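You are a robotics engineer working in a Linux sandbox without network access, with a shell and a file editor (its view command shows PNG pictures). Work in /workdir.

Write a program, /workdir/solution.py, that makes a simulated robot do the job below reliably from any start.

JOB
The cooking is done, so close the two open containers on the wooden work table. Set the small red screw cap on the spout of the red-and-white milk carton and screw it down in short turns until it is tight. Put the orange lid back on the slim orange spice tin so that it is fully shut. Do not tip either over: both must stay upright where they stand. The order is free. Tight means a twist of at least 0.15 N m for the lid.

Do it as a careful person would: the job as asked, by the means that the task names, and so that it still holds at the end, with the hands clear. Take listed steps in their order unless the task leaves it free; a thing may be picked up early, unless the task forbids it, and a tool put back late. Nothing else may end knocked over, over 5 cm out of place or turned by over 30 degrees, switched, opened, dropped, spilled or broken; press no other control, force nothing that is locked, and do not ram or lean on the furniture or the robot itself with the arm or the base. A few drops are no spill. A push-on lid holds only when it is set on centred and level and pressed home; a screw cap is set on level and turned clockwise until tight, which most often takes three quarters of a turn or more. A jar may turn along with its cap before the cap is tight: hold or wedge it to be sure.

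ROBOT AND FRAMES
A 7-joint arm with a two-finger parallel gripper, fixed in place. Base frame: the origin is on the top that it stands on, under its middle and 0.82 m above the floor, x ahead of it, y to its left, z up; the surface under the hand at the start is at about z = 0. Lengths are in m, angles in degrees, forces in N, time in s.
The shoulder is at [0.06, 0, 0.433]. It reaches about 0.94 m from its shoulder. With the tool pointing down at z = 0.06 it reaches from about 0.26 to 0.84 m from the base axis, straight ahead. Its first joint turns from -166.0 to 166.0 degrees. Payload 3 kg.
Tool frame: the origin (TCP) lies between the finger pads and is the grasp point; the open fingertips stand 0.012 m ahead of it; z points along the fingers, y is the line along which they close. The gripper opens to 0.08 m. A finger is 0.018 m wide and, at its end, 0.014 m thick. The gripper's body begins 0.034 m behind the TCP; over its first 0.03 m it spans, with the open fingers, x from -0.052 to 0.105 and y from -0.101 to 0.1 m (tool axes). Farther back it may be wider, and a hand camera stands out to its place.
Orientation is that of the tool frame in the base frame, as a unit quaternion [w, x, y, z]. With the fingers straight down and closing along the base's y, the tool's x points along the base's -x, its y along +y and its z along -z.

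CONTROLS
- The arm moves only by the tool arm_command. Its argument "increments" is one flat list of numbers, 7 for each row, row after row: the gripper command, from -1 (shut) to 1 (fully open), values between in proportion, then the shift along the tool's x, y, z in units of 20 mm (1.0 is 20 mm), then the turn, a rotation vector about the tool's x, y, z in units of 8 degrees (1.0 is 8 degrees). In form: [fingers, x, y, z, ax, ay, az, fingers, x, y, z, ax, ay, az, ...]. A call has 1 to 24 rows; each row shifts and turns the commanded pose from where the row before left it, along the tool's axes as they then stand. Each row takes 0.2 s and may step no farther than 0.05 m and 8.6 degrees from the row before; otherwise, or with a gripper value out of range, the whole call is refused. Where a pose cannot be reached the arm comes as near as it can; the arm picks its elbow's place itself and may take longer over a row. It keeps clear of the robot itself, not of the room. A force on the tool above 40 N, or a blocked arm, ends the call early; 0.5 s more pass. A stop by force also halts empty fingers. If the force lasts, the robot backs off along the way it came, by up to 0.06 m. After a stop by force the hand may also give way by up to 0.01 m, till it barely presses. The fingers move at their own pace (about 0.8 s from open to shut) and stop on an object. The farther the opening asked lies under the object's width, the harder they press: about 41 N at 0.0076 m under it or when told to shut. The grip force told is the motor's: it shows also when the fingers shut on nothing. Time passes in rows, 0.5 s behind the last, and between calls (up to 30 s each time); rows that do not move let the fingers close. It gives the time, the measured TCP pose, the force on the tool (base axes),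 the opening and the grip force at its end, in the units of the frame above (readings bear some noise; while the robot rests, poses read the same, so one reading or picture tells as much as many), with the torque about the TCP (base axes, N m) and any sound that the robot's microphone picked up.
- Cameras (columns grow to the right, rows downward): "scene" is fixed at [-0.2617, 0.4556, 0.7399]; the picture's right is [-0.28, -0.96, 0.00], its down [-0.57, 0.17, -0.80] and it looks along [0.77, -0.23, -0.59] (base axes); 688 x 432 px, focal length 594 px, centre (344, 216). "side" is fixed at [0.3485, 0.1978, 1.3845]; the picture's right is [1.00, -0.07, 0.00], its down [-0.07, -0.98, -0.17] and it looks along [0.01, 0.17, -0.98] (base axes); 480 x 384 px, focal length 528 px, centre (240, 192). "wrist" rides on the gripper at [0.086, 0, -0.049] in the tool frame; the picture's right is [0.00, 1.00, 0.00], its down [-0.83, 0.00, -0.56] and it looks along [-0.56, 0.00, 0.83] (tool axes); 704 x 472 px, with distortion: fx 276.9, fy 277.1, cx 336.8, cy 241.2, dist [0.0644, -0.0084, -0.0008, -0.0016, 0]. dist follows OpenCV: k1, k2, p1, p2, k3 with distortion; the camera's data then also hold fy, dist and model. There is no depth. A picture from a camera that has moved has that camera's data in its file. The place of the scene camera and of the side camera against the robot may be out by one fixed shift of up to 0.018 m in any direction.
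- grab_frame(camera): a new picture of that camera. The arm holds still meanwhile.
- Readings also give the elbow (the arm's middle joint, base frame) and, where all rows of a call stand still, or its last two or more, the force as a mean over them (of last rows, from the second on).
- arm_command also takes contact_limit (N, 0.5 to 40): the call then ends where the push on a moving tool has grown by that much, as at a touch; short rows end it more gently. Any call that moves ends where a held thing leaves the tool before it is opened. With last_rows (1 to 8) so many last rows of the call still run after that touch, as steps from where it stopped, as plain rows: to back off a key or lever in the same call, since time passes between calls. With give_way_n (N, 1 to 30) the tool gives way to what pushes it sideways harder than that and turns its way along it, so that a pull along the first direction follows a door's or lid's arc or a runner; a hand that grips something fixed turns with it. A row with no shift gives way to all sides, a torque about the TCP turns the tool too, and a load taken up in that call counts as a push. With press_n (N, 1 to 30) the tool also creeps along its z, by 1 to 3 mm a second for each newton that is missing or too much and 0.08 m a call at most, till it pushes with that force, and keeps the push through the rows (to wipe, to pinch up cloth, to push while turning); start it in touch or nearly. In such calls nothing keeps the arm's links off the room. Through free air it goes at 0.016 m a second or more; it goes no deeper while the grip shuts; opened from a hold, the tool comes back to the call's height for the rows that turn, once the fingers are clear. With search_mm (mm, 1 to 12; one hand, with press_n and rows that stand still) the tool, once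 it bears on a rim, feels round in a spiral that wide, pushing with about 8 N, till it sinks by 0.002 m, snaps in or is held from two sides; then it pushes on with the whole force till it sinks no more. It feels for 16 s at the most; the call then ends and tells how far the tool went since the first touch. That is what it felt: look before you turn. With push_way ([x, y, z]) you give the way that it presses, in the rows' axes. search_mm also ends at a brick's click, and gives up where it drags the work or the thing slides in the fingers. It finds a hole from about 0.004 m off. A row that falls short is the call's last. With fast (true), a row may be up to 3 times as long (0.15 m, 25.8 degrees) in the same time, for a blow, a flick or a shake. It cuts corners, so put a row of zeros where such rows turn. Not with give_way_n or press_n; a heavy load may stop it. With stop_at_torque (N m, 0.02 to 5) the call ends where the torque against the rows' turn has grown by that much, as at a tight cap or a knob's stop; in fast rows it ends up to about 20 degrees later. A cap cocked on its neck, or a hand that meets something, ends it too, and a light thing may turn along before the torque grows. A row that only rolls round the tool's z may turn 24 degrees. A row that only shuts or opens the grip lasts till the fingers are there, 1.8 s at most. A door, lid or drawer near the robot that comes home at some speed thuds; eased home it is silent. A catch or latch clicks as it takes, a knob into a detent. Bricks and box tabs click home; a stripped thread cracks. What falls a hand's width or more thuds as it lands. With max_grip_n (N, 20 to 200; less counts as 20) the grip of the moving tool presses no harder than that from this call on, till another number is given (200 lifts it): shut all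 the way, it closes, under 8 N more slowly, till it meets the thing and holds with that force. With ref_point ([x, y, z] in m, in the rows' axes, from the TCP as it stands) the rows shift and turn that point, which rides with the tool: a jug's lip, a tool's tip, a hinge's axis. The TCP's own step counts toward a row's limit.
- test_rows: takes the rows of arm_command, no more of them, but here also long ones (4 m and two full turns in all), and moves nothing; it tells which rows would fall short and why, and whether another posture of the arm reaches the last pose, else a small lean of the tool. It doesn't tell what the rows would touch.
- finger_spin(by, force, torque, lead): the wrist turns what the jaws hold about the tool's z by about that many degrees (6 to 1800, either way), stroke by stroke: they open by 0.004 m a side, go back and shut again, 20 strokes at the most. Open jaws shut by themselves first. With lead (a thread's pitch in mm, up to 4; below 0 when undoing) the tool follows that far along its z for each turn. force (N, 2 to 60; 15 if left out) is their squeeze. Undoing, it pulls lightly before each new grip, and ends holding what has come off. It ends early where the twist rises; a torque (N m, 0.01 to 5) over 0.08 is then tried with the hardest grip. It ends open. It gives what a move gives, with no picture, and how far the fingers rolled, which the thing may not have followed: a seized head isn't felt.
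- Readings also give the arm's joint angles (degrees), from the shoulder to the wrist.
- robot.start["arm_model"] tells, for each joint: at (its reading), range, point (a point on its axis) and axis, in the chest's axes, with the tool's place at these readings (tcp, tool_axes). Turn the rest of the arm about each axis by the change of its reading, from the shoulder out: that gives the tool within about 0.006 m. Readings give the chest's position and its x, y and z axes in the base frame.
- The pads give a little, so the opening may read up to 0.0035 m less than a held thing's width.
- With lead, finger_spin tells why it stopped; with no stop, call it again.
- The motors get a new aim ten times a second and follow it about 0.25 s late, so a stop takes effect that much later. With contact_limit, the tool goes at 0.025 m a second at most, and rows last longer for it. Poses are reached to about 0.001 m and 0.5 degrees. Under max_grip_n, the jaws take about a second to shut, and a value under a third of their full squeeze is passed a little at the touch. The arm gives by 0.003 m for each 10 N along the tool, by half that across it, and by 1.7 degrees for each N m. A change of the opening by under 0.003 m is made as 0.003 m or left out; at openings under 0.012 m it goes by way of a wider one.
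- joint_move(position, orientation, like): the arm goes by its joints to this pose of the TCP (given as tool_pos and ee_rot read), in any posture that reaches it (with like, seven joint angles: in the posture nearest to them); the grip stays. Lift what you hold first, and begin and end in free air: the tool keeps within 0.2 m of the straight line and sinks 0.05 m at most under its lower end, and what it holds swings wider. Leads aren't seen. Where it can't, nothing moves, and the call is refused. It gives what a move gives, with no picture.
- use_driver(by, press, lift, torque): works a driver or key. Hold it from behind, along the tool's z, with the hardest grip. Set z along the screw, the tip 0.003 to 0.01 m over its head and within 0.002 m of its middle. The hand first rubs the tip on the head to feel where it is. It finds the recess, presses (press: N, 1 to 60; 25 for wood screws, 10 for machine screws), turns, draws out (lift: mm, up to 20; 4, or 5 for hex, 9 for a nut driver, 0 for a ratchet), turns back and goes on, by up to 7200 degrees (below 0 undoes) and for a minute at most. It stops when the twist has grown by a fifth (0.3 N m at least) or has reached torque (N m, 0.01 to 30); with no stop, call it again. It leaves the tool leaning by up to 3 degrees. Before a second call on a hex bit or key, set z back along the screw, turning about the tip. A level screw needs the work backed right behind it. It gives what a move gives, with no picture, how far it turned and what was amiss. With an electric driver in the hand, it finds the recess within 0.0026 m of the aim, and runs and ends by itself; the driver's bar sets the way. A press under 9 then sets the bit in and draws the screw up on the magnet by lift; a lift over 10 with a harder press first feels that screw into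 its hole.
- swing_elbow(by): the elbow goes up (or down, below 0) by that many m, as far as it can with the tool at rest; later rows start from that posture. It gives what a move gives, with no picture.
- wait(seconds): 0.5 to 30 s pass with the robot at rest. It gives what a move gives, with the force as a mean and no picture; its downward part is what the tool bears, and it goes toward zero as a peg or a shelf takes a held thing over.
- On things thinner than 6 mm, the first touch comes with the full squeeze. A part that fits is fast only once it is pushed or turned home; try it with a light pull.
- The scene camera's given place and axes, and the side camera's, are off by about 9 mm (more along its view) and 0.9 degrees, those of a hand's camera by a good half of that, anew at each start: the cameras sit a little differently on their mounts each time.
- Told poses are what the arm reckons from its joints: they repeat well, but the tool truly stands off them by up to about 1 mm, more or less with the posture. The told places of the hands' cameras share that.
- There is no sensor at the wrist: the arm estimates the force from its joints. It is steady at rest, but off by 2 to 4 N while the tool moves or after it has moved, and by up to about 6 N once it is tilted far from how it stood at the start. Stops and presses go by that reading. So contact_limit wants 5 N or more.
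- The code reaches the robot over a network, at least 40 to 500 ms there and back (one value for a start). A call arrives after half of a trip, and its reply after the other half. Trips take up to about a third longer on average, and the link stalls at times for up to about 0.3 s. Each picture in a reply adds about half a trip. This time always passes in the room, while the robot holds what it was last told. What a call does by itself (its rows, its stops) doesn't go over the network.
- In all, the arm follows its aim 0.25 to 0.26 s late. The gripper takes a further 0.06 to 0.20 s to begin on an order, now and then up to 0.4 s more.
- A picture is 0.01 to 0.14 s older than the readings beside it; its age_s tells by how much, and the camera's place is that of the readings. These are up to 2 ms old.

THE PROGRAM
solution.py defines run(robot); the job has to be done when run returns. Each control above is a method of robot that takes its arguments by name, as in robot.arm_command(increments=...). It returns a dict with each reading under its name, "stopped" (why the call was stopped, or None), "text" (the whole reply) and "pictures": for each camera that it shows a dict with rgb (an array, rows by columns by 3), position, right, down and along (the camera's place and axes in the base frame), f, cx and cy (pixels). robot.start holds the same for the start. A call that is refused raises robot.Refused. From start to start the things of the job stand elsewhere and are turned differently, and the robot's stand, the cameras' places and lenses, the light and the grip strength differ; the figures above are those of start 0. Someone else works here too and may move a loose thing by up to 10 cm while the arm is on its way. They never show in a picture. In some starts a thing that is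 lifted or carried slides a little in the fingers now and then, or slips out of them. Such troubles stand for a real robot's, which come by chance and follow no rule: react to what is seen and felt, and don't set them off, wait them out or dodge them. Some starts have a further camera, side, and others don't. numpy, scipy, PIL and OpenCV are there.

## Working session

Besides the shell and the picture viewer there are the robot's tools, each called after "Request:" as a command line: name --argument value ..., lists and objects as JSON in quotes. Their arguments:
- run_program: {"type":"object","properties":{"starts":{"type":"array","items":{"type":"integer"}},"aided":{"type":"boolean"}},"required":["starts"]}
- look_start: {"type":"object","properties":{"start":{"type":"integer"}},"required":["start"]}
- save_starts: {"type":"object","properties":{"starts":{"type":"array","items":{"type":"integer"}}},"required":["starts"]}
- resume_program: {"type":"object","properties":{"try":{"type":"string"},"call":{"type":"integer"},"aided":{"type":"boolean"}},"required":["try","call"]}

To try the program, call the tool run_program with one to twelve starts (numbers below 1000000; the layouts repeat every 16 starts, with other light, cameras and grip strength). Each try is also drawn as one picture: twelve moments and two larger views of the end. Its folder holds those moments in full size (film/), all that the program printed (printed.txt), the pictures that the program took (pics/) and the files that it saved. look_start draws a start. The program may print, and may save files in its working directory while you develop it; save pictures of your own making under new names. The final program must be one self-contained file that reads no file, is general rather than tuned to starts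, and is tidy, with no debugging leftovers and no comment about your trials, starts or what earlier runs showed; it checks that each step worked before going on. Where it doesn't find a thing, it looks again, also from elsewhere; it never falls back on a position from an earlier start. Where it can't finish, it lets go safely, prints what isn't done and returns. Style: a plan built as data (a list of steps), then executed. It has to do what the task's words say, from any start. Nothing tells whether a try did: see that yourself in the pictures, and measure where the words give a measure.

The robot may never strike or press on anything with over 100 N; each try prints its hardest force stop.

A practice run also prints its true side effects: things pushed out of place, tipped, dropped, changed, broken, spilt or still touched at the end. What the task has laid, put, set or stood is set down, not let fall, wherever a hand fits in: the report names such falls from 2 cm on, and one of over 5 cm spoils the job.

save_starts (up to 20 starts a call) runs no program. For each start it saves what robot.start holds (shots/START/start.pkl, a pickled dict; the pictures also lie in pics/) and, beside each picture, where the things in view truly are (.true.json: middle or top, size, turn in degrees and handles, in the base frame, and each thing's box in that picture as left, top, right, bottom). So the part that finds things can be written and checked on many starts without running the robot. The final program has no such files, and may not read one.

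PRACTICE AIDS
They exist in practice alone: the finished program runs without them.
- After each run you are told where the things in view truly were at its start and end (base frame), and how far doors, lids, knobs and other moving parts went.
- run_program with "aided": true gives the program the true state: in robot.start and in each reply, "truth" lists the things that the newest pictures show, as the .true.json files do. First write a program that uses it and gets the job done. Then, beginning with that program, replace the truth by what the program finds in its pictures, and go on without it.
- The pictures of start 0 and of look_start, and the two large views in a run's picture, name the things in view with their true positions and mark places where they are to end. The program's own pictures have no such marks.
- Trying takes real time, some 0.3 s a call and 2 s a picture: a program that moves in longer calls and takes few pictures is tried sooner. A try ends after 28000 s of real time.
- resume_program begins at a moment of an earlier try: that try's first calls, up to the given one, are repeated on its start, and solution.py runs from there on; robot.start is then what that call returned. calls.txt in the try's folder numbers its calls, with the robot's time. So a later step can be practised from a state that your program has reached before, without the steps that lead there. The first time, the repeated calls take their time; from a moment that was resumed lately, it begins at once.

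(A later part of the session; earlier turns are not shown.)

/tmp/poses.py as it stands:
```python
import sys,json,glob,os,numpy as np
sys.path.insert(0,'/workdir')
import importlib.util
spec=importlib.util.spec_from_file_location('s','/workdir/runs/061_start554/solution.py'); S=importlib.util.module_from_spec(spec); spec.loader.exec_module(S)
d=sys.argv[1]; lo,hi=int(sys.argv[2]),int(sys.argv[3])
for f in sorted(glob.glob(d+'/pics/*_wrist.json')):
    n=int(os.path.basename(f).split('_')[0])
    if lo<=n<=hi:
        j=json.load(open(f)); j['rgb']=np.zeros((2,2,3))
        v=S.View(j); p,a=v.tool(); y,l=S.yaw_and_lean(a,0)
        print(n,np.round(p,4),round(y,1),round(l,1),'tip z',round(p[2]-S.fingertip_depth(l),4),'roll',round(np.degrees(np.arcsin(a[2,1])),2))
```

Request:
run_program --starts '[896,913,930,947,964,981,998,2215]'

```text
start 896: the program ran to its end; ended at 374 s after 405 calls; force stops 0; side effects: none; picture: runs/073_start896/film.png
truly, at the start (base frame, m): milk carton middle [0.311, 0.219, 0.099], turned -156.0 degrees; cinnamon tin middle [0.445, 0.582, 0.054], turned -165.0 degrees
truly, at the end (base frame, m): milk carton middle [0.308, 0.218, 0.099], turned -155.0 degrees; cinnamon tin middle [0.444, 0.581, 0.054], turned -164.0 degrees; cinnamon tin lid middle [0.444, 0.581, 0.103], turned 125.0 degrees; lid middle [0.308, 0.218, 0.196], turned -147.0 degrees; chocolate box middle [0.689, 0.385, 0.05], turned -127.0 degrees; noodle box middle [0.781, 0.463, 0.06], turned -141.0 degrees
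truly, parts that move: left table drawer slides from 0 (shut) to 328 (open) mm: 0 at the start, 0 to 0 on the way, 0 at the end
Both containers are closed.

start 913: the program ran to its end; ended at 482 s after 404 calls; force stops 0; side effects: none; picture: runs/073_start913/film.png
truly, at the start (base frame, m): milk carton middle [0.229, 0.286, 0.099], turned 59.0 degrees; cinnamon tin middle [0.535, 0.547, 0.054], turned -53.0 degrees; green-banded coffee cup middle [0.574, 0.239, 0.029], turned 165.0 degrees; glazed bowl middle [0.47, 0.166, 0.025], turned -42.0 degrees; lid middle [0.375, 0.262, 0.006], turned 135.0 degrees; chocolate box middle [0.689, 0.385, 0.05], turned -127.0 degrees; coffee mill wheel middle [0.633, -0.082, 0.183], turned to 0.0 degrees (shut 0.0, open 360.0); unshelled almond middle [0.366, 0.082, 0.015], turned -131.0 degrees; unshelled almond middle [0.389, 0.06, 0.015], turned -137.0 degrees; unshelled almond middle [0.418, 0.034, 0.015], turned -135.0 degrees; cinnamon tin lid middle [0.453, 0.481, 0.007], turned 135.0 degrees; unshelled almond middle [0.331, 0.048, 0.015], turned -131.0 degrees; unshelled almond middle [0.358, 0.024, 0.015], turned -145.0 degrees; almond basket middle [0.357, 0.025, 0.015], turned -135.0 degrees; unshelled almond middle [0.38, -0.001, 0.015], turned -131.0 degrees; brass weight middle [0.788, 0.244, 0.014], turned -135.0 degrees
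truly, at the end (base frame, m): milk carton middle [0.229, 0.282, 0.099], turned 58.0 degrees; cinnamon tin middle [0.534, 0.547, 0.054], turned -54.0 degrees; cinnamon tin lid middle [0.534, 0.547, 0.103], turned 134.0 degrees; chocolate box middle [0.689, 0.385, 0.05], turned -127.0 degrees; noodle box middle [0.781, 0.463, 0.06], turned -141.0 degrees; lid middle [0.229, 0.282, 0.196], turned -20.0 degrees; green-banded coffee cup middle [0.574, 0.239, 0.029], turned 165.0 degrees
truly, parts that move: coffee mill wheel turns from 0 (shut) to 360 (open) degrees: 0 at the start, 0 to 0 on the way, 0 at the end; left table drawer slides from 0 (shut) to 328 (open) mm: 0 at the start, 0 to 0 on the way, 0 at the end
Both containers are closed.

start 930: the program ran to its end; ended at 378 s after 426 calls; force stops 0; side effects: none; picture: runs/073_start930/film.png
truly, at the start (base frame, m): milk carton middle [0.506, 0.337, 0.099], turned -120.0 degrees; cinnamon tin middle [0.619, 0.479, 0.054], turned 134.0 degrees
truly, at the end (base frame, m): milk carton middle [0.501, 0.331, 0.099], turned -119.0 degrees; cinnamon tin middle [0.618, 0.478, 0.054], turned 134.0 degrees; cinnamon tin lid middle [0.618, 0.478, 0.103], turned 114.0 degrees; lid middle [0.501, 0.331, 0.196], turned -154.0 degrees; chocolate box middle [0.689, 0.385, 0.05], turned -127.0 degrees; noodle box middle [0.781, 0.463, 0.06], turned -141.0 degrees; green-banded coffee cup middle [0.574, 0.239, 0.029], turned 165.0 degrees; brass weight middle [0.845, 0.301, 0.022], turned -135.0 degrees; brass weight middle [0.813, 0.269, 0.018], turned -135.0 degrees; brass weight middle [0.884, 0.339, 0.03], turned -135.0 degrees; brass weight middle [0.788, 0.244, 0.014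], turned -135.0 degrees; brass weight middle [0.93, 0.385, 0.038], turned -135.0 degrees; glazed bowl middle [0.47, 0.166, 0.025], turned -42.0 degrees
truly, parts that move: left table drawer slides from 0 (shut) to 328 (open) mm: 0 at the start, 0 to 0 on the way, 0 at the end; coffee mill wheel turns from 0 (shut) to 360 (open) degrees: 0 at the start, 0 to 0 on the way, 0 at the end
Both containers are closed.

start 947: the program ran to its end; ended at 350 s after 410 calls; force stops 0; side effects: none; picture: runs/073_start947/film.png
truly, at the start (base frame, m): milk carton middle [0.583, 0.389, 0.099], turned 117.0 degrees; cinnamon tin middle [0.498, 0.348, 0.054], turned -32.0 degrees; lid middle [0.339, 0.226, 0.006], turned 135.0 degrees; cinnamon tin lid middle [0.417, 0.445, 0.007], turned 135.0 degrees
truly, at the end (base frame, m): milk carton middle [0.579, 0.386, 0.099], turned 117.0 degrees; cinnamon tin middle [0.497, 0.348, 0.054], turned -32.0 degrees; lid middle [0.579, 0.386, 0.196], turned -155.0 degrees; cinnamon tin lid middle [0.497, 0.348, 0.103], turned 159.0 degrees; chocolate box middle [0.654, 0.35, 0.05], turned -127.0 degrees; green-banded coffee cup middle [0.538, 0.204, 0.029], turned 165.0 degrees; glazed bowl middle [0.435, 0.131, 0.025], turned -42.0 degrees; noodle box middle [0.746, 0.428, 0.06], turned -141.0 degrees; brass weight middle [0.753, 0.209, 0.014], turned -135.0 degrees; brass weight middle [0.778, 0.233, 0.018], turned -135.0 degrees; brass weight middle [0.81, 0.265, 0.022], turned -135.0 degrees; unshelled almond middle [0.33, 0.047, 0.015], turned -131.0 degrees
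Both containers are closed.

start 964: the program ran to its end; ended at 720 s after 539 calls; force stops 0; side effects: none; picture: runs/073_start964/film.png
truly, at the start (base frame, m): milk carton middle [0.188, 0.256, 0.099], turned -81.0 degrees; cinnamon tin middle [0.298, 0.387, 0.054], turned 115.0 degrees; green-banded coffee cup middle [0.538, 0.204, 0.029], turned 165.0 degrees; glazed bowl middle [0.435, 0.131, 0.025], turned -42.0 degrees; chocolate box middle [0.654, 0.35, 0.05], turned -127.0 degrees; lid middle [0.339, 0.226, 0.006], turned 135.0 degrees; cinnamon tin lid middle [0.417, 0.445, 0.007], turned 135.0 degrees; unshelled almond middle [0.33, 0.047, 0.015], turned -131.0 degrees; noodle box middle [0.746, 0.428, 0.06], turned -141.0 degrees; unshelled almond middle [0.354, 0.025, 0.015], turned -137.0 degrees; unshelled almond middle [0.382, -0.002, 0.015], turned -135.0 degrees; brass weight middle [0.753, 0.209, 0.014], turned -135.0 degrees; coffee mill wheel middle [0.598, -0.117, 0.183], turned to 0.0 degrees (shut 0.0, open 360.0)
truly, at the end (base frame, m): milk carton middle [0.189, 0.255, 0.099], turned -82.0 degrees; cinnamon tin middle [0.298, 0.388, 0.054], turned 114.0 degrees; cinnamon tin lid middle [0.298, 0.388, 0.103], turned 140.0 degrees; lid middle [0.189, 0.255, 0.196], turned 165.0 degrees; glazed bowl middle [0.435, 0.131, 0.025], turned -42.0 degrees; green-banded coffee cup middle [0.538, 0.204, 0.029], turned 165.0 degrees; chocolate box middle [0.654, 0.35, 0.05], turned -127.0 degrees; unshelled almond middle [0.33, 0.047, 0.015], turned -131.0 degrees
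truly, parts that move: coffee mill wheel turns from 0 (shut) to 360 (open) degrees: 0 at the start, 0 to 0 on the way, 0 at the end; left table drawer slides from 0 (shut) to 328 (open) mm: 0 at the start, 0 to 0 on the way, 0 at the end
Both containers are closed.

start 981: the program ran to its end; ended at 335 s after 371 calls; force stops 0; side effects: none; picture: runs/073_start981/film.png
truly, at the start (base frame, m): milk carton middle [0.197, 0.322, 0.099], turned -152.0 degrees; cinnamon tin middle [0.602, 0.488, 0.054], turned -18.0 degrees; coffee mill wheel middle [0.633, -0.082, 0.183], turned to 0.0 degrees (shut 0.0, open 360.0); glazed bowl middle [0.47, 0.166, 0.025], turned -42.0 degrees; green-banded coffee cup middle [0.574, 0.239, 0.029], turned 165.0 degrees; unshelled almond middle [0.418, 0.034, 0.015], turned -135.0 degrees; unshelled almond middle [0.389, 0.06, 0.015], turned -137.0 degrees; unshelled almond middle [0.366, 0.082, 0.015], turned -131.0 degrees; unshelled almond middle [0.38, -0.001, 0.015], turned -131.0 degrees; unshelled almond middle [0.358, 0.024, 0.015], turned -145.0 degrees; almond basket middle [0.357, 0.025, 0.015], turned -135.0 degrees; unshelled almond middle [0.331, 0.048, 0.015], turned -131.0 degrees; unshelled almond middle [0.348, -0.036, 0.015], turned -143.0 degrees; unshelled almond middle [0.325, -0.009, 0.015], turned -143.0 degrees; lid middle [0.375, 0.262, 0.006], turned 135.0 degrees; unshelled almond middle [0.299, 0.017, 0.015], turned -126.0 degrees
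truly, at the end (base frame, m): milk carton middle [0.199, 0.319, 0.099], turned -153.0 degrees; cinnamon tin middle [0.601, 0.488, 0.054], turned -18.0 degrees; cinnamon tin lid middle [0.601, 0.488, 0.103], turned 130.0 degrees; chocolate box middle [0.689, 0.385, 0.05], turned -127.0 degrees; noodle box middle [0.781, 0.463, 0.06], turned -141.0 degrees; green-banded coffee cup middle [0.574, 0.239, 0.029], turned 165.0 degrees; brass weight middle [0.845, 0.301, 0.022], turned -135.0 degrees; brass weight middle [0.813, 0.269, 0.018], turned -135.0 degrees; brass weight middle [0.788, 0.244, 0.014], turned -135.0 degrees; brass weight middle [0.884, 0.339, 0.03], turned -135.0 degrees; brass weight middle [0.93, 0.385, 0.038], turned -135.0 degrees; glazed bowl middle [0.47, 0.166, 0.025], turned -42.0 degrees; lid middle [0.199, 0.319, 0.196], turned -49.0 degrees
truly, parts that move: coffee mill wheel turns from 0 (shut) to 360 (open) degrees: 0 at the start, 0 to 0 on the way, 0 at the end; left table drawer slides from 0 (shut) to 328 (open) mm: 0 at the start, 0 to 0 on the way, 0 at the end
Both containers are closed.

start 998: the program ran to its end; ended at 449 s after 441 calls; force stops 0; side effects: none; picture: runs/073_start998/film.png
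truly, at the start (base frame, m): milk carton middle [0.316, -0.052, 0.099], turned -6.0 degrees; cinnamon tin middle [0.787, 0.086, 0.054], turned 102.0 degrees; glazed bowl middle [0.4, -0.215, 0.025], turned -87.0 degrees; green-banded coffee cup middle [0.525, -0.236, 0.029], turned 120.0 degrees; lid middle [0.4, -0.08, 0.006], turned 90.0 degrees; unshelled almond middle [0.267, -0.201, 0.015], turned -176.0 degrees; unshelled almond middle [0.268, -0.233, 0.015], turned 178.0 degrees; chocolate box middle [0.71, -0.215, 0.05], turned -172.0 degrees; coffee mill wheel middle [0.34, -0.506, 0.183], turned to 0.0 degrees (shut 0.0, open 360.0); unshelled almond middle [0.269, -0.271, 0.015], turned -180.0 degrees; unshelled almond middle [0.218, -0.201, 0.015], turned -176.0 degrees; cinnamon tin lid middle [0.61, 0.02, 0.007], turned 90.0 degrees; unshelled almond middle [0.22, -0.236, 0.015], turned 170.0 degrees; almond basket middle [0.22, -0.235, 0.015], turned -180.0 degrees; unshelled almond middle [0.218, -0.27, 0.015], turned -176.0 degrees; unshelled almond middle [0.174, -0.2, 0.015], turned -171.0 degrees
truly, at the end (base frame, m): milk carton middle [0.311, -0.053, 0.099], turned -7.0 degrees; cinnamon tin middle [0.786, 0.087, 0.054], turned 102.0 degrees; cinnamon tin lid middle [0.786, 0.087, 0.103], turned 82.0 degrees; noodle box middle [0.83, -0.225, 0.06], turned 174.0 degrees; chocolate box middle [0.71, -0.215, 0.05], turned -172.0 degrees
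truly, parts that move: coffee mill wheel turns from 0 (shut) to 360 (open) degrees: 0 at the start, 0 to 0 on the way, 0 at the end; left table drawer slides from 0 (shut) to 328 (open) mm: 0 at the start, 0 to 0 on the way, 0 at the end
Both containers are closed.

start 2215: the program ran to its end; ended at 528 s after 402 calls; force stops 0; side effects: none; picture: runs/073_start2215/film.png
truly, at the start (base frame, m): milk carton middle [0.311, 0.223, 0.099], turned 122.0 degrees; cinnamon tin middle [0.635, 0.47, 0.054], turned -17.0 degrees; lid middle [0.41, 0.297, 0.006], turned 135.0 degrees
truly, at the end (base frame, m): milk carton middle [0.312, 0.223, 0.099], turned 122.0 degrees; cinnamon tin middle [0.634, 0.469, 0.054], turned -17.0 degrees; cinnamon tin lid middle [0.634, 0.469, 0.103], turned 125.0 degrees; chocolate box middle [0.725, 0.421, 0.05], turned -127.0 degrees; noodle box middle [0.817, 0.499, 0.06], turned -141.0 degrees; green-banded coffee cup middle [0.609, 0.275, 0.029], turned 165.0 degrees; brass weight middle [0.849, 0.304, 0.018], turned -135.0 degrees; brass weight middle [0.824, 0.279, 0.014], turned -135.0 degrees; brass weight middle [0.88, 0.336, 0.022], turned -135.0 degrees; glazed bowl middle [0.506, 0.202, 0.025], turned -42.0 degrees; brass weight middle [0.919, 0.375, 0.03], turned -135.0 degrees; lid middle [0.312, 0.223, 0.196], turned -30.0 degrees; brass weight middle [0.965, 0.421, 0.038], turned -135.0 degrees
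truly, parts that move: left table drawer slides from 0 (shut) to 328 (open) mm: 0 at the start, 0 to 0 on the way, 0 at the end
Both containers are closed.
```

```bash
cd /workdir && md5sum solution.py runs/072_start776/solution.py runs/073_start2215/solution.py && cat runs/07[23]_*/printed.txt | sort | uniq -c && awk '{printf "%s%s", substr($4,1,1), ($1%50==0? "["$1"]":"")}' runs/073_start964/calls.txt; echo; python /tmp/poses.py runs/073_start964 0 700 | awk '{gsub(/[][]/,""); z=$4; if (z>0.2 && z<0.212) {s=s" "int($5)} else if (s!="") {print "on cap, yaws:" s; s=""}}' | cut -c1-160
```

```text
3da3db5bc4edd26ed568839a40397fc9  solution.py
3da3db5bc4edd26ed568839a40397fc9  runs/072_start776/solution.py
3da3db5bc4edd26ed568839a40397fc9  runs/073_start2215/solution.py
     16 Both containers are closed.
ggajggajggajggagagagagajggagagajggagagajggagagagag[50]agagajggagagaaagaggaaaaagagagaagagagagagagagagagag[100]agagaaagagagagaagagagagagagagagagagagaaagagaagagag[150]agagagagagagagaaagagaagagagagagagagagagagaaagagaag[200]agagagagagagagagagagagagaaagagaagagagagagagagagaga[250]gagagagaaagagaagagagagagagagagagagagagagagaaagagaa[300]gagagagagagagagagagagagagagaaagagaagagagagagagagag[350]agagagagaaagagagaagagagagagagagagagagagagagagagaaa[400]gagagaagagagagagagagagagagagagagagaaggaajggagagajg[450]gagagagagagagagagagajggagagaaagagaagagagagagagagag[500]agaggagaggaaagagagagagagagaggagaggaagga
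on cap, yaws: 83 83
on cap, yaws: 98 98 98 98 98 98 98 98 79 59 38 38 38 38
on cap, yaws: 98 98 98 98 98 98 98 98 78 58 38 38 38 38
on cap, yaws: 98 98 98 98 98 98 78 58 38 38 38
on cap, yaws: 98 98 98 98 98 79 58 38 38 38 38
on cap, yaws: 98 98 98 98 98 98 78 59 52 44 44 44 44 62
on cap, yaws: 98 98 98 98 98 79 72 65 57 50 43 43 43 85
on cap, yaws: 98 98 98 98 98 79 71 64 57 50 43 43 42 43 84
on cap, yaws: 98 98 98 98 98 79 71 64 58 50 50 50 50 50 93
on cap, yaws: 99 99 99 99 99 99 99 92 84 78 77 77 95
on cap, yaws: 98 98 98 98 98 98 92 84 77 70 63 56 49 49 49 49 86
on cap, yaws: 98 98 98 98 98 98 91 84 78 70 63 63 63 63 63 95
```

View /workdir/runs/073_start998/film.png

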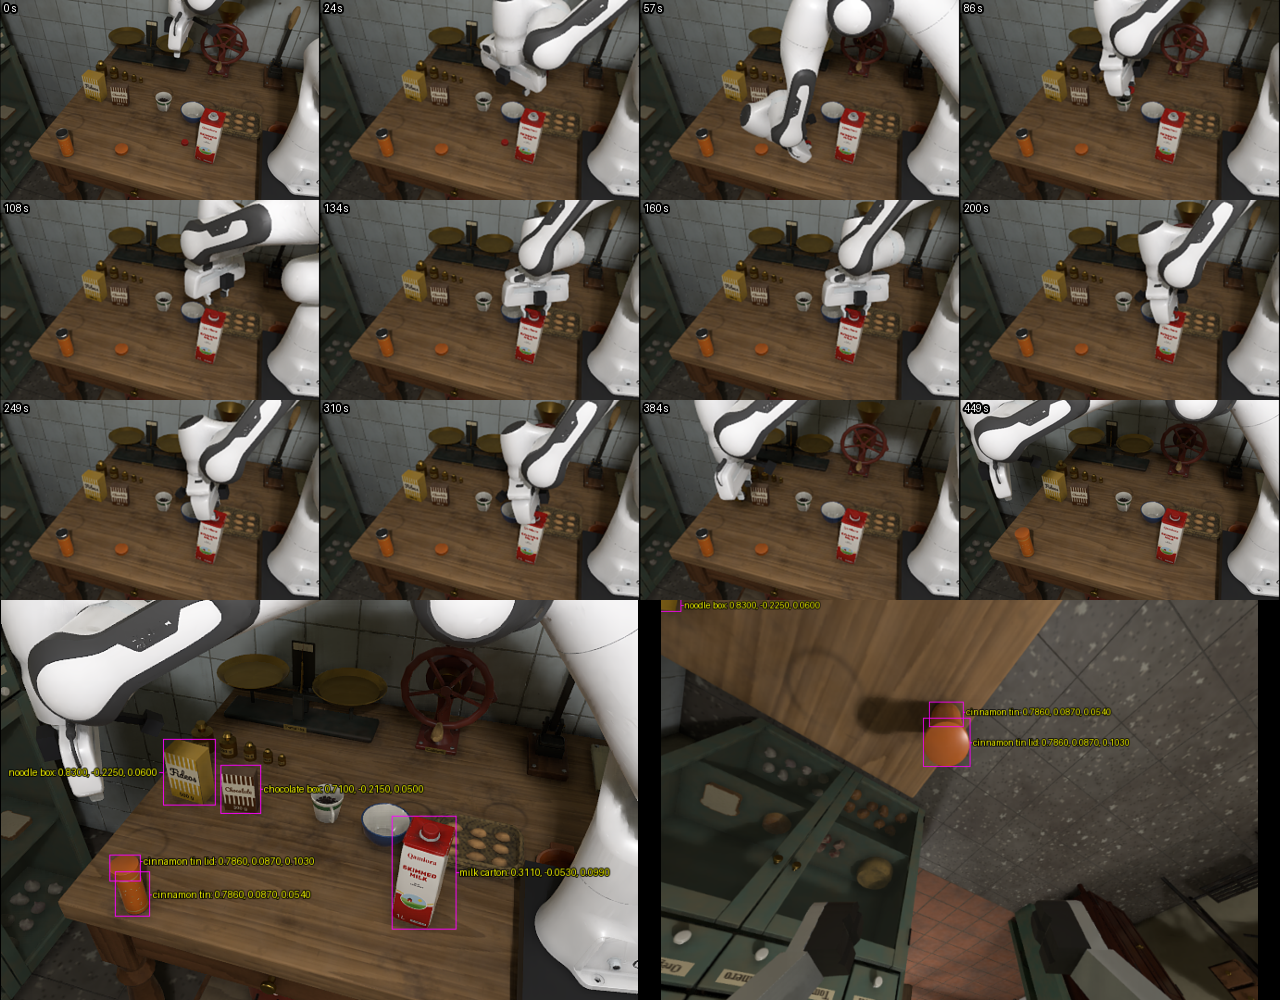

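View /workdir/runs/073_start964/film.png

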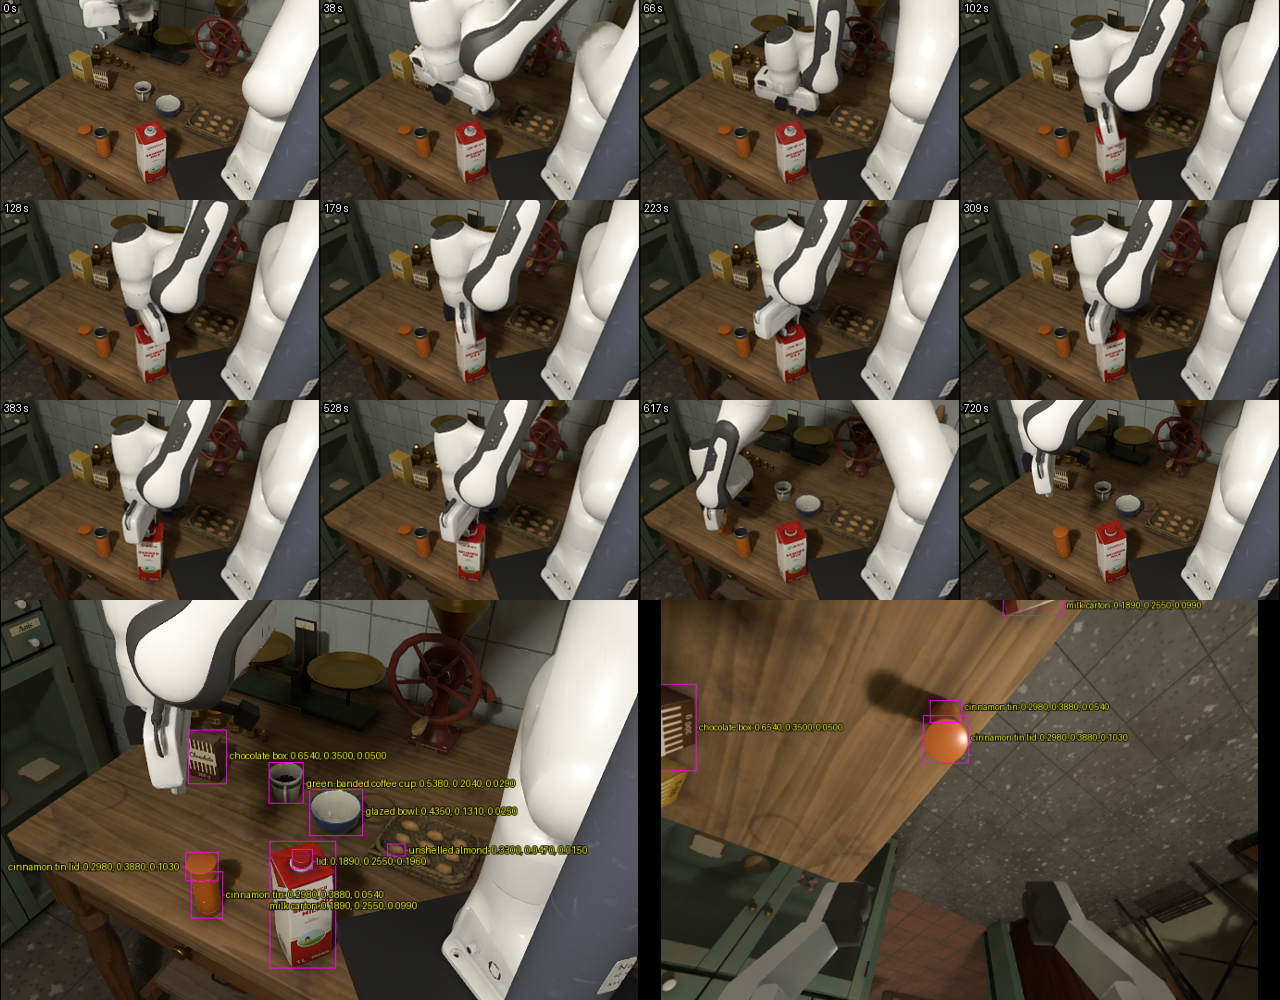

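```bash
cd /workdir && md5sum solution.py && wc -l solution.py && python3 -m py_compile solution.py && echo compiled && grep -nE "open\(|pickle|\.true|truth|imwrite|\.save\(|np\.load" solution.py; ls -d tries/07[23]* runs/07[23]* 2>/dev/null | head -20
```

```text
3da3db5bc4edd26ed568839a40397fc9  solution.py
1485 solution.py
compiled
1179:    def bring_into_open(self, kind):
runs/072_start776
runs/072_start793
runs/072_start810
runs/072_start827
runs/072_start844
runs/072_start861
runs/072_start878
runs/072_start895
runs/073_start2215
runs/073_start896
runs/073_start913
runs/073_start930
runs/073_start947
runs/073_start964
runs/073_start981
runs/073_start998
```

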